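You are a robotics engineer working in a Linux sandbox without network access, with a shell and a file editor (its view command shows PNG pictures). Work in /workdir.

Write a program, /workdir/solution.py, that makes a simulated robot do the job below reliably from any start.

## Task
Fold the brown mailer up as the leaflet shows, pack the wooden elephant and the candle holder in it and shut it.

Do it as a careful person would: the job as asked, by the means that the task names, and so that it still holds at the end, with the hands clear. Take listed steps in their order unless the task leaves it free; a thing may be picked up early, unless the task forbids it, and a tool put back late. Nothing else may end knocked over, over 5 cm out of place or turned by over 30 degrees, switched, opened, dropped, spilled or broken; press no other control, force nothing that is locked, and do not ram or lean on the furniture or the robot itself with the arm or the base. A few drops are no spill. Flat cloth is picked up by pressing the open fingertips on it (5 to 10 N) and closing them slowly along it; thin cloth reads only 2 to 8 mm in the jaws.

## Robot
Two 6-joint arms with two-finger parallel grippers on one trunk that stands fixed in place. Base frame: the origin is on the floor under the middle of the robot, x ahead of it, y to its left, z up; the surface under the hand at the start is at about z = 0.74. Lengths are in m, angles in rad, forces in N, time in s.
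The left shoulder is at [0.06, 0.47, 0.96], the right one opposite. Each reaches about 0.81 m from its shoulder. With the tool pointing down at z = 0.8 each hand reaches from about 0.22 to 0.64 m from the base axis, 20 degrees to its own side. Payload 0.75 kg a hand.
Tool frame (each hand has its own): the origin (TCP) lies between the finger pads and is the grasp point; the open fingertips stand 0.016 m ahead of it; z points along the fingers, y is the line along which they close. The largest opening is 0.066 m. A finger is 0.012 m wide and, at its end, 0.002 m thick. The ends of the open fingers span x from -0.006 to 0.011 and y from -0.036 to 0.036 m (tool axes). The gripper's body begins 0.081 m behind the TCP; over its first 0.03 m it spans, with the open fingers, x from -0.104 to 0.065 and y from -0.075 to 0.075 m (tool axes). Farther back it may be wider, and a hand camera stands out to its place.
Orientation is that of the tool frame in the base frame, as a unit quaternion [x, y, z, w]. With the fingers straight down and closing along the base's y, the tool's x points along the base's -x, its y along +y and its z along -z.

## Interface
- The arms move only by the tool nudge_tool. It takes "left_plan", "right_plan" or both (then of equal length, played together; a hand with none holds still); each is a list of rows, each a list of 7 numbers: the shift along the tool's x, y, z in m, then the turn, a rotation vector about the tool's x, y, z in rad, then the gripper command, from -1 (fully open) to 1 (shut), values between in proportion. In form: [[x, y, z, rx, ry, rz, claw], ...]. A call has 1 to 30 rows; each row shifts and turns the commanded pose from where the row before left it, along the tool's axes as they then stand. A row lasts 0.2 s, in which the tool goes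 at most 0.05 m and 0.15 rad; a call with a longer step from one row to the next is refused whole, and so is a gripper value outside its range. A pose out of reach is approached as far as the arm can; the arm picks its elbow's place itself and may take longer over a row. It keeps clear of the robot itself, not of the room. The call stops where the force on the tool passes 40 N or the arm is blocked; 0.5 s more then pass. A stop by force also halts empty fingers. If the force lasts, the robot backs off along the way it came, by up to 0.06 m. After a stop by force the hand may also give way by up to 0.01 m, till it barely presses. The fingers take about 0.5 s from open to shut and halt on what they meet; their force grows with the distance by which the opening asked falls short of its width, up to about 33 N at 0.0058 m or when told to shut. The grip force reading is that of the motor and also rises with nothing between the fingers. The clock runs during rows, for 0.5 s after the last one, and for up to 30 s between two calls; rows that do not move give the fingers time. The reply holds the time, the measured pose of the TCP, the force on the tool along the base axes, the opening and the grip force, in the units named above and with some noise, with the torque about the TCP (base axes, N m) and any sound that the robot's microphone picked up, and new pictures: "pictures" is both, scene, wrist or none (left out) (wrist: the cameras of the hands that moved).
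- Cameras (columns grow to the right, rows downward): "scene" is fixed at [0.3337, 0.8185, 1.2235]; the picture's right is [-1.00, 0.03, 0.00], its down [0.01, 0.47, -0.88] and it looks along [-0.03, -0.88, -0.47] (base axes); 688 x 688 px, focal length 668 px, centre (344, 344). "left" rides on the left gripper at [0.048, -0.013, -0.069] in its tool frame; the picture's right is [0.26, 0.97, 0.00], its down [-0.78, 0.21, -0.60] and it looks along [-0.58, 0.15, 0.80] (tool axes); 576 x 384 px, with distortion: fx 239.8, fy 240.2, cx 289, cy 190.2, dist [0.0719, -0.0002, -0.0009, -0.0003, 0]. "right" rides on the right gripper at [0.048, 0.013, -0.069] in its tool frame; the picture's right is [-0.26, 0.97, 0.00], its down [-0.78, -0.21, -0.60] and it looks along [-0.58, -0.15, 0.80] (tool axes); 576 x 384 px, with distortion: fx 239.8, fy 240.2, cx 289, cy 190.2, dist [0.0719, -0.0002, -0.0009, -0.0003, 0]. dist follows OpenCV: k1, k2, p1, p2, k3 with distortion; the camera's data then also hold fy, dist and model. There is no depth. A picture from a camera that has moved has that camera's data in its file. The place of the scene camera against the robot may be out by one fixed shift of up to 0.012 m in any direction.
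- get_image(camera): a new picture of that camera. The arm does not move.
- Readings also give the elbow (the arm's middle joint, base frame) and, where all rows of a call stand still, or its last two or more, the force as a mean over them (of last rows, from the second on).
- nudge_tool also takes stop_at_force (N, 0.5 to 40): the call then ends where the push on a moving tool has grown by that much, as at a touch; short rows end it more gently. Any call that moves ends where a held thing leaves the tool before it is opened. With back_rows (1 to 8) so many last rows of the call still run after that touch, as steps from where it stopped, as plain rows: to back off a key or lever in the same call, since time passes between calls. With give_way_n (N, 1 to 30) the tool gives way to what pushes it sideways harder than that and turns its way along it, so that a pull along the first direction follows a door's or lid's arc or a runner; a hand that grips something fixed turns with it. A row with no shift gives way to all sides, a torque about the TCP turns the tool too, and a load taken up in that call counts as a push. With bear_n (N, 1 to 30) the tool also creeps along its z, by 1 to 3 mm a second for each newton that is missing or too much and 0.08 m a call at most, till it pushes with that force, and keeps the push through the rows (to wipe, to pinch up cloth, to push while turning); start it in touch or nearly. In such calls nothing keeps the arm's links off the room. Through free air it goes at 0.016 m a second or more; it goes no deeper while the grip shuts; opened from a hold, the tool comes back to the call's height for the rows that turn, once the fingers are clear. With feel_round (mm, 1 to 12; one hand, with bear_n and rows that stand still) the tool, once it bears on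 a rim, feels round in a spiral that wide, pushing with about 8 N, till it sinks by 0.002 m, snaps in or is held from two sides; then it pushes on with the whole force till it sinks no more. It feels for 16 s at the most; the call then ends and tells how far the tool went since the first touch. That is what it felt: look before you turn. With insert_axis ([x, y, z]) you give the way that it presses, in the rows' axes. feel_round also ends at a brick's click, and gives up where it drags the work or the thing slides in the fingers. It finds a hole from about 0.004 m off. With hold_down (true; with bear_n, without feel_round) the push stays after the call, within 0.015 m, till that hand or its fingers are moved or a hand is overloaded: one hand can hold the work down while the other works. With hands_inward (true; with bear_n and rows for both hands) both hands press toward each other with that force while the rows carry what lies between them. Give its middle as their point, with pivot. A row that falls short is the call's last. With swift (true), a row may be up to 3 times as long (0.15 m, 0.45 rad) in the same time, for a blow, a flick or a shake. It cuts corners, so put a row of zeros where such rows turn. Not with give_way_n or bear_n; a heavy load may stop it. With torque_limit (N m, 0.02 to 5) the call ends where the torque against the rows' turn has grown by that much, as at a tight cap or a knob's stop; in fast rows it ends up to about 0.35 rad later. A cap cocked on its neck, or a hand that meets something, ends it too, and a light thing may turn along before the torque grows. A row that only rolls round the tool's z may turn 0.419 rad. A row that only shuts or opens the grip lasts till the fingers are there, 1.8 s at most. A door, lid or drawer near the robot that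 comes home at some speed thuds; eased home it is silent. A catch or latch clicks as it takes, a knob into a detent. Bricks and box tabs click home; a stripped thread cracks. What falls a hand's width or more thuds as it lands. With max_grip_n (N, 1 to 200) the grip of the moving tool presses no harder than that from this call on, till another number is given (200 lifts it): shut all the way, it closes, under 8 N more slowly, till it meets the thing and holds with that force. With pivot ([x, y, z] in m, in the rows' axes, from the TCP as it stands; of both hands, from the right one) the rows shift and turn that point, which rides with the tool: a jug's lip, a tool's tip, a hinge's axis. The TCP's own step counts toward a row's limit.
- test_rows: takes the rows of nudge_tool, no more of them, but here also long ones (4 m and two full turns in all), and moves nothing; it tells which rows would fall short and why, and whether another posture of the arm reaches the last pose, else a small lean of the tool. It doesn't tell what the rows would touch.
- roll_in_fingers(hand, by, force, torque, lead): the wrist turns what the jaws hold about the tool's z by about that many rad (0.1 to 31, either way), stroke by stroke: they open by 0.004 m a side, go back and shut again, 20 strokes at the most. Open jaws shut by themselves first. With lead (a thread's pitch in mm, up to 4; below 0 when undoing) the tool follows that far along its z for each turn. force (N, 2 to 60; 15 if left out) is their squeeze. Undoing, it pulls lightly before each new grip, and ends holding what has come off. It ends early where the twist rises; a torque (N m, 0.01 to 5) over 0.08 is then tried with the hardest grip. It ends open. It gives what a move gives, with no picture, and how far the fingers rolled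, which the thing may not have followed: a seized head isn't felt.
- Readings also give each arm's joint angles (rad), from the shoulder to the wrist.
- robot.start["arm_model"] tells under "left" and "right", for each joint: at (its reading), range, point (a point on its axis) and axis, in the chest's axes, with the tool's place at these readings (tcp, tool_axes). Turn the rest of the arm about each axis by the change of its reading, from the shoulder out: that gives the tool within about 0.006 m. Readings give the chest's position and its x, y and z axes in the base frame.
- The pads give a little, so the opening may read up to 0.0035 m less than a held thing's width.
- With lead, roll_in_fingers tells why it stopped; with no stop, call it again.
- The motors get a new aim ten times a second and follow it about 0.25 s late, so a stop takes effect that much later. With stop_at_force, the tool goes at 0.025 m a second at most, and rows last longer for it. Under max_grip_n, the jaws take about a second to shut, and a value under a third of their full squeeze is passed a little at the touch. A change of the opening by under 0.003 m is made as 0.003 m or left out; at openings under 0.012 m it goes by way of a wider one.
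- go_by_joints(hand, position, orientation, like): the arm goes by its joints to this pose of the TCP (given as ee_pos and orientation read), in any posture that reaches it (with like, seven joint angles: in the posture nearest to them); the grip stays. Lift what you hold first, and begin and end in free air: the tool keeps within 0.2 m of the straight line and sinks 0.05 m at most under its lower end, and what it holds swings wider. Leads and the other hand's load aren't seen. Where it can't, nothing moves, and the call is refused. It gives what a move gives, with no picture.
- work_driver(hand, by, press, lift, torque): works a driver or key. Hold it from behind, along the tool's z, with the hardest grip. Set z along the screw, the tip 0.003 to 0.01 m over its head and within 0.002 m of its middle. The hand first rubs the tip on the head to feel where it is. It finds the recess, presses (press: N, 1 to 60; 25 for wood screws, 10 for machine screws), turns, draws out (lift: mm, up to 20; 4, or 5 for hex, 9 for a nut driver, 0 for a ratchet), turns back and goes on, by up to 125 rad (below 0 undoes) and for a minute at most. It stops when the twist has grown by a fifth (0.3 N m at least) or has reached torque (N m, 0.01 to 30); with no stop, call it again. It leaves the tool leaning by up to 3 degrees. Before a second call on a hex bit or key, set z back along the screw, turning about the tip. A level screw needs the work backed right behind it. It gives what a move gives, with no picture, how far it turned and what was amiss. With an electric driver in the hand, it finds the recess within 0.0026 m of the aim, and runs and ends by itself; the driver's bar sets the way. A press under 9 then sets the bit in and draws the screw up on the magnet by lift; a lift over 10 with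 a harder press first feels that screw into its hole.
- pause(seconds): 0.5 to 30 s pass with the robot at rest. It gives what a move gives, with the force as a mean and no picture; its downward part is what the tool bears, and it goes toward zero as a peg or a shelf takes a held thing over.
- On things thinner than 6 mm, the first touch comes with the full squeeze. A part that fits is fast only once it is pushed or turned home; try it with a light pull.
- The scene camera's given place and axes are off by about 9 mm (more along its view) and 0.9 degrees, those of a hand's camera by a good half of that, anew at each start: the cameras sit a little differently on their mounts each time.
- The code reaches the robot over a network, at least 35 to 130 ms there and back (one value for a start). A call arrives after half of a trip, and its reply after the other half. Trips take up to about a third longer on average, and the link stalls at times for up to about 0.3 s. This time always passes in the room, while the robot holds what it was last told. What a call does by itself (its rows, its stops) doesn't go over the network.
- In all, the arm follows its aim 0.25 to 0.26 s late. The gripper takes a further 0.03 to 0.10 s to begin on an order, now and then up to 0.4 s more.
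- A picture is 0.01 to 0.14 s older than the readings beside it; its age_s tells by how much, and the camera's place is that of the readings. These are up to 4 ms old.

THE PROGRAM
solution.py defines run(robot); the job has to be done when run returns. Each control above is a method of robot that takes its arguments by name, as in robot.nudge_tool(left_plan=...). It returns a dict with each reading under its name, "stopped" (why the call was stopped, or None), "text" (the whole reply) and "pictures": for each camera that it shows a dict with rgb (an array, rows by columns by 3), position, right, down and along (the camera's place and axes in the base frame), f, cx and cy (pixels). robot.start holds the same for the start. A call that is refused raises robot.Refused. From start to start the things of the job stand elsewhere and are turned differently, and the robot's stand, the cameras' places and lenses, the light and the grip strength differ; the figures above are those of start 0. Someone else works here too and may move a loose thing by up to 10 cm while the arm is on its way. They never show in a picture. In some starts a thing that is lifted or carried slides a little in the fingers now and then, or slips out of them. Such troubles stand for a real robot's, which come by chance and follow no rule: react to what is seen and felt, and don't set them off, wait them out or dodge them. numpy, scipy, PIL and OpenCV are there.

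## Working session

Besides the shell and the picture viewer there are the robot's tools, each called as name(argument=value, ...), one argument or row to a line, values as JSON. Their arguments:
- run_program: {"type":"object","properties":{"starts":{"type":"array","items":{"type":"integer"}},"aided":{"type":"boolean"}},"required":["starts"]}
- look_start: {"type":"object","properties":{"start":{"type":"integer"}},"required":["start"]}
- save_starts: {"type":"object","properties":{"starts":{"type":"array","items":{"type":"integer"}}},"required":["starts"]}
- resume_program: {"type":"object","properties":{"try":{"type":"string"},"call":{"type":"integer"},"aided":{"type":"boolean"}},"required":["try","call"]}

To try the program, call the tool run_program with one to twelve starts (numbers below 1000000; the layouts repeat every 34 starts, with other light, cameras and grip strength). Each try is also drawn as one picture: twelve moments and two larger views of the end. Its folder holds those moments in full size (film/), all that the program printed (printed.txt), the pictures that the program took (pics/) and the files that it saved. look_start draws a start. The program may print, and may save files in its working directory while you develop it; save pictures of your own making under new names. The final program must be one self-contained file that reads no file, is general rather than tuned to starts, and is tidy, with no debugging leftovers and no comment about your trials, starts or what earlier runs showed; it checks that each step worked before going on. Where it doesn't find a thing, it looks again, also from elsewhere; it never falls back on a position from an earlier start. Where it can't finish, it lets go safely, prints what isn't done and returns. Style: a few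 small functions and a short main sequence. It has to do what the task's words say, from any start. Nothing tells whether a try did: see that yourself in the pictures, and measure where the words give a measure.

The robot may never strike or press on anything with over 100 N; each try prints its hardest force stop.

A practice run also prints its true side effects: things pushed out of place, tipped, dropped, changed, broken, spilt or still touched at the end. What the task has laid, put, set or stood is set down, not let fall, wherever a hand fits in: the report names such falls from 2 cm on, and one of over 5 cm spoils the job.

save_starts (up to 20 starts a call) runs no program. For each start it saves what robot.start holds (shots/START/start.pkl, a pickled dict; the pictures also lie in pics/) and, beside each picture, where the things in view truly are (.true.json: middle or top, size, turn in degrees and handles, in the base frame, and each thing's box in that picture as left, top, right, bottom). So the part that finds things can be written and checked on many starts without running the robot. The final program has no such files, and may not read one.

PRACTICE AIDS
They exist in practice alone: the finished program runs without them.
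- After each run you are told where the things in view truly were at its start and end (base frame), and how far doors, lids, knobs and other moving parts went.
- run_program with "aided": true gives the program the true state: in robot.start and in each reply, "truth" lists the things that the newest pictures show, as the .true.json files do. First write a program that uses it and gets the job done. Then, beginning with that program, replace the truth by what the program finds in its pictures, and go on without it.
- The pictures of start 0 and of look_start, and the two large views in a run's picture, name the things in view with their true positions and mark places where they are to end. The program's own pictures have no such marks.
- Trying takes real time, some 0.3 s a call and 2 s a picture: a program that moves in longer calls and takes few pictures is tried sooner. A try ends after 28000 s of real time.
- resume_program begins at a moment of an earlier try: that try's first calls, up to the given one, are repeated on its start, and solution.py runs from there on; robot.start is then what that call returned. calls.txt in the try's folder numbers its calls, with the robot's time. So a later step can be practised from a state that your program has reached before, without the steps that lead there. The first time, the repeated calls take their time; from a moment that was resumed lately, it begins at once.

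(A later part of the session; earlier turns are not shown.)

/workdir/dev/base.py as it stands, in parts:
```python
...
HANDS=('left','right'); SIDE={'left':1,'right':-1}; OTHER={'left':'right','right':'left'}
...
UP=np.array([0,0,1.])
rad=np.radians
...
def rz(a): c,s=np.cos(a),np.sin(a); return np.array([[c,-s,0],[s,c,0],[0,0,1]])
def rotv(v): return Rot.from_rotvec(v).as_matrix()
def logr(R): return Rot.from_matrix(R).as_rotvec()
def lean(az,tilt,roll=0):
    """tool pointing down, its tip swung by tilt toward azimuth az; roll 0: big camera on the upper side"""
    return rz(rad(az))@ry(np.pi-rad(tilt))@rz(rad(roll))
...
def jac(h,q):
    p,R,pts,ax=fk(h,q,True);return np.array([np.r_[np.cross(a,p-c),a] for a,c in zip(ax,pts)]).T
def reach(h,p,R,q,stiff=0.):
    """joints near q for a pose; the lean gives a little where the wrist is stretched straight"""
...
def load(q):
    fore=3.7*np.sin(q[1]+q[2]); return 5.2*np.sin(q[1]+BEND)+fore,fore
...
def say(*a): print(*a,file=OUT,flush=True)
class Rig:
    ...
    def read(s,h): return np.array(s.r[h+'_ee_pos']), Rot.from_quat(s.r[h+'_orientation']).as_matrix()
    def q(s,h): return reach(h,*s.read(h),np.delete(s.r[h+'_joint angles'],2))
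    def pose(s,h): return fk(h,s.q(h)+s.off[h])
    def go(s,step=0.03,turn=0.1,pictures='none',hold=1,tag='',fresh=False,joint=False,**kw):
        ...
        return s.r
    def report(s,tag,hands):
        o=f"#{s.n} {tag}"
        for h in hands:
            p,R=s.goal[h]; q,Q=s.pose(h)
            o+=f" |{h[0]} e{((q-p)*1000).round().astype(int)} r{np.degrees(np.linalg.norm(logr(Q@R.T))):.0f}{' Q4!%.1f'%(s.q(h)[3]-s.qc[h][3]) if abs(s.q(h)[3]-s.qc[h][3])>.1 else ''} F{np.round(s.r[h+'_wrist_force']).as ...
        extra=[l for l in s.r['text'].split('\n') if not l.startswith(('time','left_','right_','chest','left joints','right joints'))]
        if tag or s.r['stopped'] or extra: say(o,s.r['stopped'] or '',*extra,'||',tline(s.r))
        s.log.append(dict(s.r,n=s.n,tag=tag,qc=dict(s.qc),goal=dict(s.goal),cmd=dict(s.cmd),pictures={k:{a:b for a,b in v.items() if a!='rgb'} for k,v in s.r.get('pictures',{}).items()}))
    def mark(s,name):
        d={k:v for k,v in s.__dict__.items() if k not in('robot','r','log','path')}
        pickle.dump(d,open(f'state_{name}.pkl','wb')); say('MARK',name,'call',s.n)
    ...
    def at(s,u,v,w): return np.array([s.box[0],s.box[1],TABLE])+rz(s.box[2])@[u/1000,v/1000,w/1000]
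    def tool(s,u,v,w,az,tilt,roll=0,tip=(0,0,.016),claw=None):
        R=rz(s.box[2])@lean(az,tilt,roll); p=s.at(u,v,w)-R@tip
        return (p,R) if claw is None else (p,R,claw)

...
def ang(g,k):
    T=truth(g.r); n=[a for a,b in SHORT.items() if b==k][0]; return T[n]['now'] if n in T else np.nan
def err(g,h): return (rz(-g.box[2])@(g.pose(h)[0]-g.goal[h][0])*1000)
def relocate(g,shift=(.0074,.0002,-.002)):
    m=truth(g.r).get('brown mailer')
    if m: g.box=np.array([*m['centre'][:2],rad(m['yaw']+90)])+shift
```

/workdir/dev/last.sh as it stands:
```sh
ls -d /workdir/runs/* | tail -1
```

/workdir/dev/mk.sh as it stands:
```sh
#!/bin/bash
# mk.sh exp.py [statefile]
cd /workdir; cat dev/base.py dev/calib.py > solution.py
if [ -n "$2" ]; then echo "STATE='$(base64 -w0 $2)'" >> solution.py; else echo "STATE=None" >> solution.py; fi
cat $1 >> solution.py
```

resume_program(
  try="006_start5",
  call=17,
  aided=true,
)

```text
start 5: the program ran to its end; ended at 389 s after 60 calls; force stops 0; side effects: gift box is still touched; picture: runs/015_start5/film.png
truly, at the start (base frame, m): brown mailer middle [0.315, -0.041, 0.741], turned -87.0 degrees; wooden elephant middle [0.385, 0.263, 0.748], turned -159.0 degrees; brown mailer inside top [0.319, -0.04, 0.743], turned -87.0 degrees; candle holder middle [0.342, -0.339, 0.75], turned -90.0 degrees; brown mailer right inner wall middle [0.325, -0.231, 0.741], turned to 0.0 degrees (shut 90.0, open 0.0); brown mailer right wall top middle [0.323, -0.198, 0.741], turned to 0.0 degrees (shut 90.0, open 0.0); brown mailer right back ear middle [0.409, -0.152, 0.741], turned to 0.0 degrees (shut 90.0, open 0.0); brown mailer right outer wall middle [0.321, -0.164, 0.741], turned to -0.0 degrees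 (shut 90.0, open 0.0); brown mailer right lid wing middle [0.498, -0.136, 0.741], turned to 0.0 degrees (shut 90.0, open 0.0); brown mailer right front ear middle [0.233, -0.161, 0.741], turned to -0.0 degrees (shut 90.0, open 0.0); brown mailer left outer wall middle [0.308, 0.083, 0.741], turned to -0.0 degrees (shut 90.0, open 0.0); brown mailer left wall top middle [0.306, 0.117, 0.741], turned to 0.0 degrees (shut 90.0, open 0.0); brown mailer left front ear middle [0.22, 0.071, 0.741], turned to -0.0 degrees (shut 90.0, open 0.0); brown mailer left inner wall middle [0.304, 0.15, 0.741], turned to 0.0 degrees (shut 90.0, open 0.0); brown mailer back wall middle [0.404, -0.036, 0.741], turned to -0.0 degrees (shut 90.0, open 0.0); brown mailer left back ear middle [0.397, 0.08, 0.741], turned to 0.0 degrees (shut 90.0, open 0.0)
truly, at the end (base frame, m): brown mailer middle [0.327, -0.047, 0.741], turned -90.0 degrees; wooden elephant middle [0.385, 0.263, 0.748], turned -159.0 degrees; candle holder middle [0.342, -0.339, 0.75], turned -90.0 degrees; brown mailer right outer wall middle [0.328, -0.171, 0.742], turned to 0.0 degrees (shut 90.0, open 0.0); brown mailer right wall top middle [0.328, -0.205, 0.742], turned to -0.0 degrees (shut 90.0, open 0.0); brown mailer front wall middle [0.238, -0.047, 0.742], turned to 0.0 degrees (shut 90.0, open 0.0); brown mailer right front ear middle [0.239, -0.163, 0.742], turned to 0.0 degrees (shut 90.0, open 0.0); brown mailer back wall middle [0.417, -0.047, 0.741], turned to -0.0 degrees (shut 90.0, open 0.0); brown mailer right back ear middle [0.416, -0.163, 0.742], turned to 0.0 degrees (shut 90.0, open 0.0); brown mailer right inner wall middle [0.328, -0.238, 0.742], turned to -0.0 degrees (shut 90.0, open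 0.0); brown mailer left inner wall middle [0.327, 0.133, 0.765], turned to 51.4 degrees (shut 90.0, open 0.0); brown mailer left wall top middle [0.327, 0.111, 0.742], turned to -1.5 degrees (shut 90.0, open 0.0); brown mailer left outer wall middle [0.327, 0.077, 0.742], turned to 0.2 degrees (shut 90.0, open 0.0); brown mailer left back ear middle [0.415, 0.057, 0.764], turned to 58.5 degrees (shut 90.0, open 0.0); brown mailer right lid wing middle [0.506, -0.151, 0.742], turned to 0.0 degrees (shut 90.0, open 0.0); brown mailer lid middle [0.505, -0.046, 0.741], turned to 0.0 degrees (shut 90.0, open 0.0)
truly, parts that move: brown mailer right inner wall turns from 90 (shut) to 0 (open) degrees: 0 at the start, 0 to 0 on the way, -0 at the end; brown mailer right wall top turns from 90 (shut) to 0 (open) degrees: 0 at the start, 0 to 0 on the way, -0 at the end; brown mailer right back ear turns from 90 (shut) to 0 (open) degrees: 0 at the start, 0 to 0 on the way, 0 at the end; brown mailer right outer wall turns from 90 (shut) to 0 (open) degrees: -0 at the start, -0 to -0 on the way, 0 at the end; brown mailer right lid wing turns from 90 (shut) to 0 (open) degrees: 0 at the start, 0 to 0 on the way, 0 at the end; brown mailer right front ear turns from 90 (shut) to 0 (open) degrees: -0 at the start, -0 to -0 on the way, 0 at the end; brown mailer left outer wall turns from 90 (shut) to 0 (open) degrees: -0 at the start, -0 to 7.3 on the way, 0.2 at the end; brown mailer left wall top turns from 90 (shut) to 0 (open) degrees: 0 at the start, -1.5 to 15 on the way, -1.5 at the end
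```

```bash
cd /workdir; cat > dev/o.sh <<'E'
#!/bin/bash
cd /workdir; cat $(dev/last.sh)/out.txt | sed 's/ ?[a-zA-Z,]*$//; s/ tilt 0//'
E
chmod +x dev/o.sh; dev/o.sh
```

```text
#19 hold |r e[4 3 9] r1 F[-6 -8 14] w0  || [0.317, -0.037, 0.741] 3 
lift 15 7.2 -0.0 [ 4.  9. -7.]
lift 30 20.1 0.0 [ 5. 11. -5.]
lift 45 32.4 -0.0 [ 7. 12. -4.]
lift 60 49.4 -0.0 [ 8. 10.  2.]
rest 20.7 -0.0
fold 70 0 | 65.3 -0.0 | 31.5 -0.0 | 31.0 -0.0
fold 90 0 | 82.2 -0.0 | 40.0 -0.0 | 39.9 -0.0
fold 90 10 | 83.2 -0.0 | 49.1 -0.0 | 49.0 -0.0
fold 120 0 | 113.9 -0.0 | 57.4 -0.0 | 57.4 -0.0
fold 120 0 | 113.5 -0.0 | 60.4 -0.0 | 60.4 -0.0
fold 150 0 | 145.0 -0.0 | 74.9 -0.0 | 74.9 -0.0
later 74.9 -0.0
#48 away |l e[-2  2 -3] r0 F[-3  1 -5] w66  || [0.323, -0.034, 0.741] 0 lbe=58
lift 15 3.0 1.7 1.4 0.0 [ 1. 11. -6.]
lift 30 -0.0 10.5 10.7 0.0 [ 1. 10. -5.]
lift 45 -0.0 15.0 19.4 0.0 [ 1. 10. -3.]
lift 60 -0.0 5.8 45.5 -0.0 [2. 8. 1.]
rest 0.3 0.0 18.3 -0.0
fold 70 0 | 2.5 12.6 48.0 0.0 | -0.0 1.0 26.1 -0.0 | -0.0 1.0 24.4 -0.0
fold 90 0 | 5.3 10.8 59.0 0.0 | -0.0 2.0 31.0 0.0 | -0.0 1.4 28.7 -0.0
fold 90 10 | 6.9 10.2 57.9 0.0 | -0.0 1.2 32.2 0.0 | -0.0 1.2 31.2 -0.0
fold 120 0 | 2.5 11.8 91.8 -0.0 | 0.9 1.4 45.4 -0.0 | 0.9 1.3 45.4 -0.0
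fold 120 0 | -0.0 8.7 95.4 -0.0 | 0.8 1.4 48.9 -0.0 | 0.8 1.4 48.9 -0.0
fold 150 0 | -0.0 8.5 131.3 -0.0 | 0.9 1.4 67.0 -0.0 | 0.9 1.4 67.0 -0.0
later 0.9 1.4 67.0 -0.0
#77 away |l e[-1  1  1] r0 F[-1  1 -6] w66  || [0.327, -0.047, 0.741] 0 lbe=58 lt=-2 li=51
```

```bash
cd /workdir; cat > dev/e4.py <<'E'
def hgt(g): return np.round(61*np.sin(rad(ang(g,'lo')))+7*np.sin(rad(ang(g,'lo')+ang(g,'lt')))+59.4*np.sin(rad(ang(g,'lo')+ang(g,'lt')+ang(g,'li'))),1)
def main(g):
    g.box=np.array([.3224,-.0408,.05])
    g.go(right=g.tool(0,-60,60,70,25,claw=1),joint=True)
    g.go(right=[g.tool(0,-60,w,70,25) for w in (10,-2)],tag=f'hold',step=.01)
    e=220.5
    for roll,tilt,xt in((0,0,-.003),(0,10,-.003),(180,10,.008)):
      for pre,press in((7,-5),(10,-5),(13,-5)):
        relocate(g)
        R0=rz(g.box[2])@lean(-90,tilt,roll); sg=np.sign(R0[0,1]); A=np.array([xt,sg*.034,.016]); B=A*[1,-1,1]
        U,V=rz(g.box[2])[:,0],rz(g.box[2])[:,1]
        def T(u,v,w,yaw,rl,tip=A):
            R=rotv(UP*rad(yaw))@rotv(V*rad(rl))@R0; return (g.at(u,v,w)-R@tip,R,-1)
        if pre==7: g.go(left=T(10,e+20,70,-10,3),joint=True)
        g.go(left=[T(10,e+12,20,-10,3),T(10,e+12,press,-10,3)],step=.01); e0=err(g,'left')
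        g.go(left=T(10,e-pre,press,-10,3),step=.004); e1=err(g,'left')
        g.go(left=[T(10,e-pre,2,-10,0),T(10,e-pre-1,19,-10,-13)],step=.006); e2=err(g,'left'); h1=hgt(g)
        g.go(left=T(10,e-pre-1,19,10,-13),turn=.07); h2=hgt(g)
        pB=g.goal['left'][0]+g.goal['left'][1]@B; b=rz(-g.box[2])@(pB-g.at(0,0,0))*1000
        g.go(left=T(*b,25,0,tip=B),turn=.07); h3=hgt(g)
        say(roll,tilt,pre,'down',e0.round(1)[2],'in',e1.round(1)[1:],'up',e2.round(1)[1:],h1,h2,h3,b.round(),g.box.round(3))
        g.go(left=[T(b[0],e+15,5,25,0,tip=B),T(10,e+12,20,-10,3)])
      g.go(left=T(10,e+20,70,-10,3))
E
dev/mk.sh dev/e4.py runs/006_start5/state_cal.pkl; python dev/dry.py
```

```text
FAIL reach left  0 4 [ 0.9873  0.3815  2.2309 -0.4487  0.3026  3.1071]
calls 64
```

```bash
cd /workdir; sed -i 's/(180,10,.008)/(0,-10,-.003)/' dev/e4.py; dev/mk.sh dev/e4.py runs/006_start5/state_cal.pkl; python dev/dry.py
```

```text
calls 79
```

resume_program(
  try="006_start5",
  call=17,
  aided=true,
)

```text
start 5: the program ran to its end; ended at 120 s after 25 calls; force stops 1, the hardest at 40 N; side effects: gift box is still touched; picture: runs/016_start5/film.png
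truly, at the start (base frame, m): brown mailer middle [0.315, -0.041, 0.741], turned -87.0 degrees; wooden elephant middle [0.385, 0.263, 0.748], turned -159.0 degrees; brown mailer inside top [0.319, -0.04, 0.743], turned -87.0 degrees; candle holder middle [0.342, -0.339, 0.75], turned -90.0 degrees; brown mailer right inner wall middle [0.325, -0.231, 0.741], turned to 0.0 degrees (shut 90.0, open 0.0); brown mailer right wall top middle [0.323, -0.198, 0.741], turned to 0.0 degrees (shut 90.0, open 0.0); brown mailer right back ear middle [0.409, -0.152, 0.741], turned to 0.0 degrees (shut 90.0, open 0.0); brown mailer right outer wall middle [0.321, -0.164, 0.741], turned to -0.0 degrees (shut 90.0, open 0.0); brown mailer right lid wing middle [0.498, -0.136, 0.741], turned to 0.0 degrees (shut 90.0, open 0.0); brown mailer right front ear middle [0.233, -0.161, 0.741], turned to -0.0 degrees (shut 90.0, open 0.0); brown mailer left outer wall middle [0.308, 0.083, 0.741], turned to -0.0 degrees (shut 90.0, open 0.0); brown mailer left wall top middle [0.306, 0.117, 0.741], turned to 0.0 degrees (shut 90.0, open 0.0); brown mailer left front ear middle [0.22, 0.071, 0.741], turned to -0.0 degrees (shut 90.0, open 0.0); brown mailer left inner wall middle [0.304, 0.15, 0.741], turned to 0.0 degrees (shut 90.0, open 0.0); brown mailer back wall middle [0.404, -0.036, 0.741], turned to -0.0 degrees (shut 90.0, open 0.0); brown mailer left back ear middle [0.397, 0.08, 0.741], turned to 0.0 degrees (shut 90.0, open 0.0)
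truly, at the end (base frame, m): brown mailer middle [0.317, -0.036, 0.741], turned -85.0 degrees; wooden elephant middle [0.385, 0.263, 0.748], turned -159.0 degrees; candle holder middle [0.342, -0.339, 0.75], turned -90.0 degrees; brown mailer left inner wall middle [0.301, 0.155, 0.742], turned to 0.8 degrees (shut 90.0, open 0.0); brown mailer right outer wall middle [0.327, -0.159, 0.742], turned to 0.0 degrees (shut 90.0, open 0.0); brown mailer left wall top middle [0.304, 0.121, 0.742], turned to 0.7 degrees (shut 90.0, open 0.0); brown mailer right wall top middle [0.33, -0.193, 0.742], turned to -0.0 degrees (shut 90.0, open 0.0); brown mailer right front ear middle [0.238, -0.159, 0.742], turned to 0.0 degrees (shut 90.0, open 0.0); brown mailer right back ear middle [0.414, -0.144, 0.742], turned to 0.0 degrees (shut 90.0, open 0.0); brown mailer front wall middle [0.228, -0.043, 0.742], turned to 0.0 degrees (shut 90.0, open 0.0); brown mailer back wall middle [0.406, -0.028, 0.741], turned to -0.0 degrees (shut 90.0, open 0.0); brown mailer left outer wall middle [0.307, 0.088, 0.742], turned to 0.0 degrees (shut 90.0, open 0.0); brown mailer right inner wall middle [0.332, -0.226, 0.742], turned to -0.0 degrees (shut 90.0, open 0.0); brown mailer left front ear middle [0.219, 0.073, 0.742], turned to 0.0 degrees (shut 90.0, open 0.0); brown mailer left back ear middle [0.395, 0.087, 0.742], turned to 0.0 degrees (shut 90.0, open 0.0); brown mailer right lid wing middle [0.503, -0.125, 0.742], turned to 0.0 degrees (shut 90.0, open 0.0)
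truly, parts that move: brown mailer right inner wall turns from 90 (shut) to 0 (open) degrees: 0 at the start, 0 to 0 on the way, -0 at the end; brown mailer right wall top turns from 90 (shut) to 0 (open) degrees: 0 at the start, 0 to 0 on the way, -0 at the end; brown mailer right back ear turns from 90 (shut) to 0 (open) degrees: 0 at the start, 0 to 0 on the way, 0 at the end; brown mailer right outer wall turns from 90 (shut) to 0 (open) degrees: -0 at the start, -0 to -0 on the way, 0 at the end; brown mailer right lid wing turns from 90 (shut) to 0 (open) degrees: 0 at the start, 0 to 0 on the way, 0 at the end; brown mailer right front ear turns from 90 (shut) to 0 (open) degrees: -0 at the start, -0 to -0 on the way, 0 at the end; brown mailer left outer wall turns from 90 (shut) to 0 (open) degrees: -0 at the start, -0 to 5 on the way, 0 at the end; brown mailer left wall top turns from 90 (shut) to 0 (open) degrees: 0 at the start, 0 to 7.3 on the way, 0.7 at the end
```

```bash
cd /workdir; dev/o.sh
```

```text
#19 hold |r e[4 2 9] r1 F[-6 -8 14] w0  || [0.317, -0.037, 0.741] 3 
0 0 7 down 4.3 in [4.9 4.2] up [ 4.5 -1.6] 18.1 1.7 1.7 [-55. 201.   4.] [ 0.324 -0.037  0.05 ]
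0 0 10 down 4.3 in [8.  4.7] up [ 6.7 -1.9] 19.1 21.3 8.1 [-55. 198.   4.] [ 0.325 -0.036  0.05 ]
0 0 13 down 4.4 in [10.4  4.4] up [ 8.1 -3. ] 16.9 21.6 4.6 [-55. 195.   4.] [ 0.325 -0.035  0.068]
#42  |l e[-2 16  7] r3 F[ 1 -1  8] w65 stopped in row 5 (left hand): the force on the tool passed its limit at 40 N (the readings are from after the stop); the commanded pose is now the measured one stops so far: 1, the hardest at 40 N stopped in row 5 (left hand): the force on the tool passed its limit at 40 N (the readings are from after the stop); the commanded pose is now the measured one || [0.317, -0.036, 0.741] 5 lt=1 li=1
recent call last):
  File "solution.py", line 146, in run
    main(g)
    ~~~~^^^
  File "solution.py", line 246, in main
    g.go(left=T(10,e-pre,press,-10,3),step=.004); e1=err(g,'left')
    ~~~~^^^^^^^^^^^^^^^^^^^^^^^^^^^^^^^^^^^^^^^^
  File "solution.py", line 120, in go
    s.report(tag,T); raise RuntimeError('stopped')
                     ^^^^^^^^^^^^^^^^^^^^^^^^^^^^^
RuntimeError: stopped
```

```bash
cd /workdir; python - <<'E'
s=open('/workdir/dev/base.py').read()
s=s.replace("""                s.report(tag,T); raise RuntimeError('stopped')
""","""                s.report(tag,T)
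                for h in T: s.sync(h)
                if 'stop_at_force' in kw and 'out of reach' not in s.r['text']: return s.r
                s.stops=getattr(s,'stops',0)+1
                if s.stops>3 or 'out of reach' in s.r['text']: raise RuntimeError('stopped')
                return s.r
""")
s=s.replace("    def report(s,tag,hands):","    def sync(s,h): s.cmd[h]=s.read(h); s.qc[h]=s.q(h); s.qd[h]=s.q(h)+s.off[h]; s.goal[h]=s.pose(h)\n    def report(s,tag,hands):")
s=s.replace("s.r['stopped'] or '',*extra,","(s.r['stopped'] or '')[:90],*[x[:150] for x in extra if not x.startswith('stop')],")
open('/workdir/dev/base.py','w').write(s)
E
cat > dev/e4.py <<'E'
def hgt(g): return np.round(61*np.sin(rad(ang(g,'lo')))+7*np.sin(rad(ang(g,'lo')+ang(g,'lt')))+59.4*np.sin(rad(ang(g,'lo')+ang(g,'lt')+ang(g,'li'))),1)
def main(g):
    g.box=np.array([.3224,-.0408,.05])
    g.go(right=g.tool(0,-60,60,70,25,claw=1),joint=True)
    g.go(right=[g.tool(0,-60,w,70,25) for w in (10,-2)],tag=f'hold',step=.01)
    e=220.5; gap=.05; cl=1-gap/.033
    st=lambda:' '.join(f'{ang(g,k):.1f}' for k in ('lo','lt','li'))
    tests=[(t,p) for t in(10,-10,0) for p in(7,13,10)]
    for i,(tilt,pre) in enumerate(tests):
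        relocate(g)
        R0=rz(g.box[2])@lean(-90,tilt,0); sg=np.sign(R0[0,1]); A=np.array([-.003,sg*(gap/2+.001),.016]); B=A*[1,-1,1]
        U,V=rz(g.box[2])[:,0],rz(g.box[2])[:,1]
        def T(u,v,w,yaw,rl,tip=A):
            R=rotv(UP*rad(yaw))@rotv(V*rad(rl))@R0; return (g.at(u,v,w)-R@tip,R,cl)
        u=14
        if i==0: g.go(left=T(u,e+20,70,-12,3),joint=True)
        g.go(left=[T(u,e+10,20,-12,3),T(u,e+10,-1,-12,3)],step=.01); e0=err(g,'left')
        g.go(left=[T(u,e-2,-1.5,-12,3),T(u,e-3,-5,-12,3),T(u,e-pre,-4,-12,3)],step=.004); e1=err(g,'left'); F=np.round(g.r['left_wrist_force'])
        g.go(left=[T(u,e-pre,2,-12,0),T(u,e-pre-1,19,-12,-15)],step=.006); e2=err(g,'left'); h1=hgt(g)
        g.go(left=T(u,e-pre-1,19,12,-15),turn=.07); h2=hgt(g)
        pB=g.goal['left'][0]+g.goal['left'][1]@B; b=rz(-g.box[2])@(pB-g.at(0,0,0))*1000
        g.go(left=T(*b,30,-8,tip=B),turn=.07); h3=hgt(g)
        say(tilt,pre,'down',e0.round(1)[2],'in',e1.round(1)[1:],F,'up',e2.round(1)[1:],h1,h2,h3,b.round(),g.box.round(3),st())
        if i<len(tests)-1: g.go(left=[T(b[0],e+15,5,25,0,tip=B),T(u,e+12,20,-12,3)])
    g.mark('under')
    R0=rz(g.box[2])@lean(-90,25,0)
    arc=lambda a,r:T(b[0],93+r*np.cos(rad(a))+2*np.sin(rad(a)),1.5+r*np.sin(rad(a))-2*np.cos(rad(a)),20,0,tip=B)
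    for a,r in((10,108),(20,105),(30,100),(45,95),(60,90),(75,90),(90,90)): g.go(left=arc(a,r),step=.015); say(a,st(),err(g,'left').round())
    for t in(0,5,10,20,30,30,30,30):
        g.go(left=[arc(a,90) for a in(45,60,75,90)]); o=st()
        if t: g.r=g.robot.pause(seconds=t); g.n+=1
        o2=st(); g.go(left=[arc(a,90) for a in(75,60,45,30)]); say('held',t,o,'|',o2,'|',st())
E
dev/mk.sh dev/e4.py runs/006_start5/state_cal.pkl; python dev/dry.py
```

```text
calls 103
```

resume_program(
  try="006_start5",
  call=17,
  aided=true,
)

```text
start 5: the program ran to its end; ended at 380 s after 86 calls; force stops 0; side effects: gift box is still touched; picture: runs/017_start5/film.png
truly, at the start (base frame, m): brown mailer middle [0.315, -0.041, 0.741], turned -87.0 degrees; wooden elephant middle [0.385, 0.263, 0.748], turned -159.0 degrees; brown mailer inside top [0.319, -0.04, 0.743], turned -87.0 degrees; candle holder middle [0.342, -0.339, 0.75], turned -90.0 degrees; brown mailer right inner wall middle [0.325, -0.231, 0.741], turned to 0.0 degrees (shut 90.0, open 0.0); brown mailer right wall top middle [0.323, -0.198, 0.741], turned to 0.0 degrees (shut 90.0, open 0.0); brown mailer right back ear middle [0.409, -0.152, 0.741], turned to 0.0 degrees (shut 90.0, open 0.0); brown mailer right outer wall middle [0.321, -0.164, 0.741], turned to -0.0 degrees (shut 90.0, open 0.0); brown mailer right lid wing middle [0.498, -0.136, 0.741], turned to 0.0 degrees (shut 90.0, open 0.0); brown mailer right front ear middle [0.233, -0.161, 0.741], turned to -0.0 degrees (shut 90.0, open 0.0); brown mailer left outer wall middle [0.308, 0.083, 0.741], turned to -0.0 degrees (shut 90.0, open 0.0); brown mailer left wall top middle [0.306, 0.117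, 0.741], turned to 0.0 degrees (shut 90.0, open 0.0); brown mailer left front ear middle [0.22, 0.071, 0.741], turned to -0.0 degrees (shut 90.0, open 0.0); brown mailer left inner wall middle [0.304, 0.15, 0.741], turned to 0.0 degrees (shut 90.0, open 0.0); brown mailer back wall middle [0.404, -0.036, 0.741], turned to -0.0 degrees (shut 90.0, open 0.0); brown mailer left back ear middle [0.397, 0.08, 0.741], turned to 0.0 degrees (shut 90.0, open 0.0)
truly, at the end (base frame, m): brown mailer middle [0.349, -0.123, 0.741], turned -88.0 degrees; wooden elephant middle [0.385, 0.263, 0.748], turned -159.0 degrees; brown mailer inside top [0.353, -0.123, 0.743], turned -88.0 degrees; candle holder middle [0.351, -0.371, 0.75], turned -93.0 degrees; brown mailer left inner wall middle [0.341, 0.068, 0.742], turned to 0.0 degrees (shut 90.0, open 0.0); brown mailer front wall middle [0.26, -0.127, 0.742], turned to 0.0 degrees (shut 90.0, open 0.0); brown mailer left wall top middle [0.342, 0.035, 0.742], turned to -0.1 degrees (shut 90.0, open 0.0); brown mailer left outer wall middle [0.344, 0.001, 0.742], turned to 0.3 degrees (shut 90.0, open 0.0); brown mailer back wall middle [0.439, -0.119, 0.741], turned to -0.0 degrees (shut 90.0, open 0.0); brown mailer left front ear middle [0.256, -0.011, 0.742], turned to 0.1 degrees (shut 90.0, open 0.0); brown mailer right outer wall middle [0.354, -0.247, 0.742], turned to 0.1 degrees (shut 90.0, open 0.0); brown mailer left back ear middle [0.432, -0.003, 0.742], turned to 0.0 degrees (shut 90.0, open 0.0); brown mailer right front ear middle [0.266, -0.243, 0.742], turned to 0.0 degrees (shut 90.0, open 0.0); brown mailer right back ear middle [0.442, -0.235, 0.742], turned to 0.1 degrees (shut 90.0, open 0.0); brown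 mailer right wall top middle [0.355, -0.281, 0.742], turned to 0.2 degrees (shut 90.0, open 0.0); brown mailer lid middle [0.526, -0.116, 0.741], turned to 0.0 degrees (shut 90.0, open 0.0)
truly, parts that move: brown mailer right inner wall turns from 90 (shut) to 0 (open) degrees: 0 at the start, 0 to 0.1 on the way, 0.1 at the end; brown mailer right wall top turns from 90 (shut) to 0 (open) degrees: 0 at the start, 0 to 0.2 on the way, 0.2 at the end; brown mailer right back ear turns from 90 (shut) to 0 (open) degrees: 0 at the start, 0 to 0.1 on the way, 0.1 at the end; brown mailer right outer wall turns from 90 (shut) to 0 (open) degrees: -0 at the start, -0 to 0.2 on the way, 0.1 at the end; brown mailer right lid wing turns from 90 (shut) to 0 (open) degrees: 0 at the start, 0 to 0 on the way, 0 at the end; brown mailer right front ear turns from 90 (shut) to 0 (open) degrees: -0 at the start, -0 to -0 on the way, 0 at the end; brown mailer left outer wall turns from 90 (shut) to 0 (open) degrees: -0 at the start, -0 to 5.7 on the way, 0.3 at the end; brown mailer left wall top turns from 90 (shut) to 0 (open) degrees: 0 at the start, -0.3 to 9.2 on the way, -0.1 at the end
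```

```bash
cd /workdir; dev/o.sh
```

```text
#19 hold |r e[4 3 9] r1 F[-6 -8 14] w0  || [0.317, -0.037, 0.741] 3 
10 7 down 2.7 in [6.1 5.2] [-14.  23.  22.] up [ 0.9 -0.4] 1.4 1.4 1.4 [-35. 202.   6.] [ 0.324 -0.037  0.05 ] 0.6 0.1 0.0
10 13 down 2.7 in [7.8 5.2] [-6. 20. 16.] up [1.2 0.1] 3.0 3.0 3.0 [-35. 196.   6.] [ 0.326 -0.035  0.033] 0.7 0.7 0.6
10 10 down 2.2 in [7.2 5.2] [-5. 16. 12.] up [0.9 0.2] 3.3 2.8 2.8 [-35. 199.   6.] [ 0.328 -0.038  0.033] 0.4 0.9 0.8
-10 7 down 0.9 in [5.4 3.1] [-10.  15.  10.] up [ 3.9 -0.4] 19.8 1.6 1.6 [-35. 202.   6.] [ 0.328 -0.039  0.033] 0.0 0.7 0.8
-10 13 down 2.4 in [10.4  3.3] [-11.  22.  16.] up [ 9.  -2.7] 17.2 16.5 19.9 [-35. 196.   6.] [ 0.328 -0.039  0.033] 0.0 9.1 9.3
-10 10 down 2.3 in [7.5 3.2] [-10.  18.  11.] up [ 6.2 -1. ] 18.9 16.0 0.0 [-35. 199.   6.] [ 0.338 -0.063  0.033] 0.1 -0.1 -0.1
0 7 down 3.2 in [4.7 3.5] [-8. 16.  9.] up [ 4.1 -2.2] 17.4 1.7 1.7 [-35. 202.   6.] [ 0.344 -0.081  0.05 ] -0.0 0.7 0.9
0 13 down 3.3 in [9.6 3.3] [-13.  24.  15.] up [ 8.2 -3.8] 16.5 19.1 20.0 [-35. 196.   6.] [ 0.343 -0.08   0.05 ] 0.0 9.2 9.3
0 10 down 0.8 in [7.6 3.5] [-12.  21.  13.] up [ 6.7 -4.1] 15.7 17.5 20.1 [-35. 199.   6.] [ 0.35  -0.104  0.05 ] 0.1 9.2 9.2
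MARK under call 73
10 0.4 -0.1 0.0 [-2. -1. -1.]
20 0.4 -0.1 0.0 [ 0.  2. -1.]
30 0.4 -0.1 0.0 [-0.  2. -1.]
45 0.4 -0.1 0.0 [-1.  1. -2.]
60 0.4 -0.1 0.0 [-0.  0.  1.]
75 0.4 -0.1 0.0 [-0.  1.  2.]
90 0.4 -0.1 0.0 [-1.  1.  0.]
held 0 0.4 -0.1 0.0 | 0.4 -0.1 0.0 | 0.4 -0.1 0.0
held 5 0.4 -0.1 0.0 | 0.4 -0.1 0.0 | 0.4 -0.1 0.0
held 10 0.4 -0.1 0.0 | 0.4 -0.1 0.0 | 0.4 -0.1 0.0
held 20 0.4 -0.1 0.0 | 0.4 -0.1 0.0 | 0.4 -0.1 0.0
held 30 0.4 -0.1 0.0 | 0.4 -0.1 0.0 | 0.4 -0.1 0.0
held 30 0.4 -0.1 0.0 | 0.3 -0.1 0.0 | 0.3 -0.1 0.0
held 30 0.3 -0.1 0.0 | 0.3 -0.1 0.0 | 0.3 -0.1 0.0
held 30 0.3 -0.1 0.0 | 0.3 -0.1 0.0 | 0.3 -0.1 0.0
```

```bash
cd /workdir; cat > dev/e4.py <<'E'
def main(g):
    g.box=np.array([.3224,-.0408,.05])
    g.go(right=g.tool(40,-60,60,70,25,claw=1),joint=True)
    g.go(right=[g.tool(40,-60,w,70,25) for w in (10,-2)],tag=f'hold',step=.01)
    relocate(g)
    u,h,r0,keys=82,90,54,['lbe']
    A=(-85,8,-90); R=g.tool(0,0,0,*A)[1]; tip=(.002,.033*np.sign(R[1,1]),.016); e=h+r0
    T=lambda v,w,**k:g.tool(u,v,w,*A,tip=tip,**k)
    st=lambda:' '.join(f'{ang(g,k):.1f}' for k in keys)
    g.go(left=T(e+20,70,claw=-1),joint=True)
    g.go(left=[T(e+12,20),T(e+12,-2)],step=.01)
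    g.go(left=T(e-9,-2),step=.004)
    arc=lambda a,r:T(h+r*np.cos(rad(a)),r*np.sin(rad(a)))
    g.go(left=[arc(b,r0-9) for b in range(5,56,5)],step=.006); say('lift',st(),err(g,'left').round())
    g.go(left=[T(e,r0*.8),T(e+12,5)]); say('rest',st())
    arc=lambda a,r=40:T(h+r*np.cos(rad(a))+2*np.sin(rad(a)),1.5+r*np.sin(rad(a))-2*np.cos(rad(a)))
    for a,t in((100,0),(100,0),(100,2),(100,5),(100,10),(100,20),(100,30),(100,60),(100,120),(130,0),(130,20),(130,60)):
        g.go(left=[arc(b) for b in np.arange(20,a+1,10)],step=.02); o=st(); t0=g.r['time']
        while t>0: g.r=g.robot.pause(seconds=min(t,30)); g.n+=1; t-=30
        o1=st(); t=g.r['time']-t0
        g.go(left=[arc(b) for b in np.arange(a,19,-20)],step=.03); o2=st()
        say('fold',a,round(t),'|',o,o1,'|',o2)
    for t in (10,30,30): g.r=g.robot.pause(seconds=t); g.n+=1; say('later',st())
    g.go(left=T(e,80)); 
    arc=lambda a,r=45:T(h+r*np.cos(rad(a))-6*np.sin(rad(a)),1.5+r*np.sin(rad(a))+6*np.cos(rad(a)))
    g.go(left=[T(40,80),T(40,30)])
    for a in(95,80,65,50,35):
        g.go(left=[arc(b) for b in np.arange(140,a-1,-15)],step=.02); o=st()
        g.go(left=[arc(b) for b in np.arange(a,141,15)],step=.03); say('open',a,o,st())
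E
dev/mk.sh dev/e4.py runs/006_start5/state_cal.pkl; python dev/dry.py
```

```text
calls 77
```

resume_program(
  try="006_start5",
  call=17,
  aided=true,
)

```text
start 5: the program ran to its end; ended at 574 s after 60 calls; force stops 0; side effects: gift box is still touched; picture: runs/018_start5/film.png
truly, at the start (base frame, m): brown mailer middle [0.315, -0.041, 0.741], turned -87.0 degrees; wooden elephant middle [0.385, 0.263, 0.748], turned -159.0 degrees; brown mailer inside top [0.319, -0.04, 0.743], turned -87.0 degrees; candle holder middle [0.342, -0.339, 0.75], turned -90.0 degrees; brown mailer right inner wall middle [0.325, -0.231, 0.741], turned to 0.0 degrees (shut 90.0, open 0.0); brown mailer right wall top middle [0.323, -0.198, 0.741], turned to 0.0 degrees (shut 90.0, open 0.0); brown mailer right back ear middle [0.409, -0.152, 0.741], turned to 0.0 degrees (shut 90.0, open 0.0); brown mailer right outer wall middle [0.321, -0.164, 0.741], turned to -0.0 degrees (shut 90.0, open 0.0); brown mailer right lid wing middle [0.498, -0.136, 0.741], turned to 0.0 degrees (shut 90.0, open 0.0); brown mailer right front ear middle [0.233, -0.161, 0.741], turned to -0.0 degrees (shut 90.0, open 0.0); brown mailer left outer wall middle [0.308, 0.083, 0.741], turned to -0.0 degrees (shut 90.0, open 0.0); brown mailer left wall top middle [0.306, 0.117, 0.741], turned to 0.0 degrees (shut 90.0, open 0.0); brown mailer left front ear middle [0.22, 0.071, 0.741], turned to -0.0 degrees (shut 90.0, open 0.0); brown mailer left inner wall middle [0.304, 0.15, 0.741], turned to 0.0 degrees (shut 90.0, open 0.0); brown mailer back wall middle [0.404, -0.036, 0.741], turned to -0.0 degrees (shut 90.0, open 0.0); brown mailer left back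 ear middle [0.397, 0.08, 0.741], turned to 0.0 degrees (shut 90.0, open 0.0)
truly, at the end (base frame, m): brown mailer middle [0.325, -0.034, 0.741], turned -90.0 degrees; wooden elephant middle [0.385, 0.263, 0.748], turned -159.0 degrees; brown mailer inside top [0.329, -0.034, 0.743], turned -90.0 degrees; candle holder middle [0.342, -0.339, 0.75], turned -90.0 degrees; brown mailer back wall middle [0.415, -0.034, 0.741], turned to 0.0 degrees (shut 90.0, open 0.0); brown mailer right outer wall middle [0.325, -0.158, 0.742], turned to 0.0 degrees (shut 90.0, open 0.0); brown mailer right back ear middle [0.413, -0.15, 0.742], turned to 0.0 degrees (shut 90.0, open 0.0); brown mailer right wall top middle [0.324, -0.192, 0.742], turned to -0.0 degrees (shut 90.0, open 0.0); brown mailer lid middle [0.503, -0.035, 0.741], turned to -0.0 degrees (shut 90.0, open 0.0); brown mailer right inner wall middle [0.324, -0.225, 0.742], turned to -0.0 degrees (shut 90.0, open 0.0); brown mailer left outer wall middle [0.326, 0.09, 0.742], turned to 0.0 degrees (shut 90.0, open 0.0); brown mailer left lid wing middle [0.504, 0.07, 0.742], turned to 0.0 degrees (shut 90.0, open 0.0); brown mailer right front ear middle [0.236, -0.15, 0.742], turned to 0.0 degrees (shut 90.0, open 0.0); brown mailer right lid wing middle [0.503, -0.139, 0.742], turned to 0.0 degrees (shut 90.0, open 0.0); brown mailer front wall middle [0.236, -0.034, 0.742], turned to 0.0 degrees (shut 90.0, open 0.0); brown mailer left wall top middle [0.326, 0.124, 0.742], turned to -0.0 degrees (shut 90.0, open 0.0)
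truly, parts that move: brown mailer right inner wall turns from 90 (shut) to 0 (open) degrees: 0 at the start, 0 to 0 on the way, -0 at the end; brown mailer right wall top turns from 90 (shut) to 0 (open) degrees: 0 at the start, 0 to 0 on the way, -0 at the end; brown mailer right back ear turns from 90 (shut) to 0 (open) degrees: 0 at the start, 0 to 0 on the way, 0 at the end; brown mailer right outer wall turns from 90 (shut) to 0 (open) degrees: -0 at the start, -0 to -0 on the way, 0 at the end; brown mailer right lid wing turns from 90 (shut) to 0 (open) degrees: 0 at the start, 0 to 0 on the way, 0 at the end; brown mailer right front ear turns from 90 (shut) to 0 (open) degrees: -0 at the start, -0 to -0 on the way, 0 at the end; brown mailer left outer wall turns from 90 (shut) to 0 (open) degrees: -0 at the start, -0 to -0 on the way, 0 at the end; brown mailer left wall top turns from 90 (shut) to 0 (open) degrees: 0 at the start, 0 to 0 on the way, -0 at the end
```

```bash
cd /workdir; dev/o.sh
```

```text
#19 hold |r e[4 2 9] r1 F[-6 -7 14] w0  || [0.318, -0.037, 0.742] 3 
lift 43.8 [ 8. 11. -0.]
rest 17.3
fold 100 0 | 92.3 92.3 | 45.4
fold 100 0 | 92.3 92.3 | 47.9
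fold 100 2 | 93.1 93.9 | 52.5
fold 100 6 | 93.4 94.9 | 54.7
fold 100 10 | 93.6 95.8 | 55.5
fold 100 21 | 93.8 96.5 | 56.2
fold 100 31 | 93.5 96.3 | 56.2
fold 100 61 | 93.5 95.5 | 56.2
fold 100 122 | 95.7 97.3 | 57.1
fold 130 0 | 124.4 124.4 | 63.9
fold 130 21 | 123.6 125.6 | 74.3
fold 130 61 | 125.6 128.9 | 76.5
later 76.5
later 76.5
later 76.4
open 95 76.4 76.4
open 80 76.4 76.4
open 65 64.2 64.1
open 50 50.3 61.3
open 35 37.9 60.0
```

```bash
cd /workdir; cat > dev/kp.py <<'E'
NOOUT=1
exec(open('dev/base.py').read())
import glob
for d in ('014_start5','015_start5','017_start5'):
  log=pickle.load(open(f'runs/{d}/log.pkl','rb'))
  for h in HANDS:
    D=[];T=[]
    for r in log:
        p=np.array(r[h+'_ee_pos']);R=Rot.from_quat(r[h+'_orientation']).as_matrix();q=reach(h,p,R,np.delete(r[h+'_joint angles'],2))
        if abs(q[4])<.35: continue
        D.append(r['qc'][h]-q);T.append(-jac(h,q).T@np.r_[r[h+'_wrist_force'],r[h+'_ft_torque']])
    D=np.array(D);T=np.array(T)
    if h=='right' and d!='017_start5': continue
    print(d,h,len(D))
    for j in range(6):
        A=np.c_[D[:,j],np.ones(len(D))];x=np.linalg.lstsq(A,T[:,j],rcond=None)[0];print('  j',j,x.round(2),'res',(A@x-T[:,j]).std().round(2),'T sd',T[:,j].std().round(2),'D range',(D[:,j].min()*1e3).round(1),(D[:,j].max()*1e3).round(1))
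E
python dev/kp.py
```

```text
014_start5 left 112
  j 0 [95.28 -0.34] res 0.45 T sd 0.74 D range -2.0 24.0
  j 1 [30.22 -0.65] res 1.13 T sd 1.25 D range -31.3 19.7
  j 2 [294.37  -1.22] res 1.55 T sd 3.27 D range -21.1 22.3
  j 3 [30.29  0.32] res 0.26 T sd 0.3 D range -17.5 7.3
  j 4 [63.26  0.01] res 1.81 T sd 1.86 D range -26.3 8.0
  j 5 [-0.67  0.01] res 0.04 T sd 0.04 D range 0.1 28.3
015_start5 left 44
  j 0 [122.83  -0.16] res 0.53 T sd 1.03 D range -4.9 21.6
  j 1 [87.96 -0.59] res 1.35 T sd 1.91 D range -38.8 18.4
  j 2 [262.1   -0.91] res 1.59 T sd 3.16 D range -21.3 14.1
  j 3 [46.53  0.41] res 0.36 T sd 0.47 D range -17.5 10.3
  j 4 [23.42 -1.11] res 1.72 T sd 1.73 D range -22.6 8.0
  j 5 [1.29 0.01] res 0.05 T sd 0.05 D range -6.6 22.8
017_start5 left 74
  j 0 [111.56   0.11] res 0.52 T sd 0.93 D range -7.7 23.4
  j 1 [57.34 -0.76] res 1.14 T sd 1.39 D range -29.3 26.4
  j 2 [282.94  -0.99] res 1.34 T sd 2.95 D range -30.2 16.3
  j 3 [3.9  0.17] res 0.3 T sd 0.3 D range -19.9 16.5
  j 4 [82.4  -0.99] res 1.52 T sd 1.65 D range -22.9 9.8
  j 5 [11.62 -0.06] res 0.14 T sd 0.2 D range -23.1 49.7
017_start5 right 1
  j 0 [-0.  -0.6] res 0.0 T sd 0.0 D range 3.4 3.4
  j 1 [-0.  -0.2] res 0.0 T sd 0.0 D range 8.2 8.2
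  j 2 [ 0.02 -2.82] res 0.0 T sd 0.0 D range -6.3 -6.3
  j 3 [0.   0.15] res 0.0 T sd 0.0 D range 13.6 13.6
  j 4 [-0.   -1.58] res 0.0 T sd 0.0 D range 1.2 1.2
  j 5 [-0.    0.03] res 0.0 T sd 0.0 D range -15.8 -15.8
```

```bash
cd /workdir; cat > dev/kp.py <<'E'
NOOUT=1
exec(open('dev/base.py').read())
S=[]
for d in ('014_start5','015_start5','017_start5','018_start5','012_start5'):
  log=pickle.load(open(f'runs/{d}/log.pkl','rb'))
  for r in log:
    h='left'
    p=np.array(r[h+'_ee_pos']);R=Rot.from_quat(r[h+'_orientation']).as_matrix();q=reach(h,p,R,np.delete(r[h+'_joint angles'],2))
    if abs(q[4])<.35: continue
    S.append((r['qc'][h]-q,jac(h,q),np.r_[r[h+'_wrist_force'],r[h+'_ft_torque']],r['cmd'][h][0]-p,logr(r['cmd'][h][1]@R.T)))
for name,M in (('full',lambda J:np.linalg.inv(J).T[:3]),('pinv',lambda J:np.linalg.pinv(J[:3]).T),('damp',lambda J:np.linalg.solve(J@J.T+np.eye(6)*1e-3,J)[:3])):
    A=np.vstack([np.c_[-M(J)*dq,-M(J)] for dq,J,F,_,_ in S]);b=np.concatenate([F[:3] for _,_,F,_,_ in S])
    x=np.linalg.lstsq(A,b,rcond=None)[0];print(name,x.round(1),(A@x-b).reshape(-1,3).std(0),b.reshape(-1,3).std(0))
A=np.array([np.r_[e*1000,r*100,1] for _,_,_,e,r in S]);b=np.array([F for _,_,F,_,_ in S]);x=np.linalg.lstsq(A,b,rcond=None)[0];print(x.T.round(2),(A@x-b).std(0),b.std(0))
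E
python dev/kp.py
```

```text
full [102.1  87.5 126.   58.7 -57.4 -35.1   0.9   0.4  -0.3  -0.3  -0.1  -0.8] [2.8512 3.4686 2.7678] [5.6886 8.3648 4.5847]
pinv [ 97.4  94.9 365.8 159.9 200.6  -0.    0.2  -1.5   1.    0.4  -2.6   0. ] [2.7656 3.0484 2.4628] [5.6886 8.3648 4.5847]
damp [104.   90.6 134.   60.1 -54.  -35.2   0.7   0.4  -0.4  -0.1  -0.2  -0.6] [2.8623 3.4316 2.6987] [5.6886 8.3648 4.5847]
[[-1.07  1.39  0.56 -2.   -0.78 -0.04 -0.22]
 [ 1.07 -2.22 -0.8   1.81  1.54  0.07  1.1 ]
 [ 0.06 -0.41 -0.68 -0.31  0.24 -0.58 -0.06]
 [-0.03  0.02 -0.01 -0.08 -0.02  0.01  0.03]
 [-0.03  0.02 -0.01 -0.04 -0.05  0.04  0.  ]
 [ 0.01  0.   -0.    0.03 -0.04 -0.13 -0.03]] [3.0081 3.2734 2.1295 0.1362 0.1039 0.0542] [5.6886 8.3648 4.5847 0.1546 0.1325 0.1119]
```

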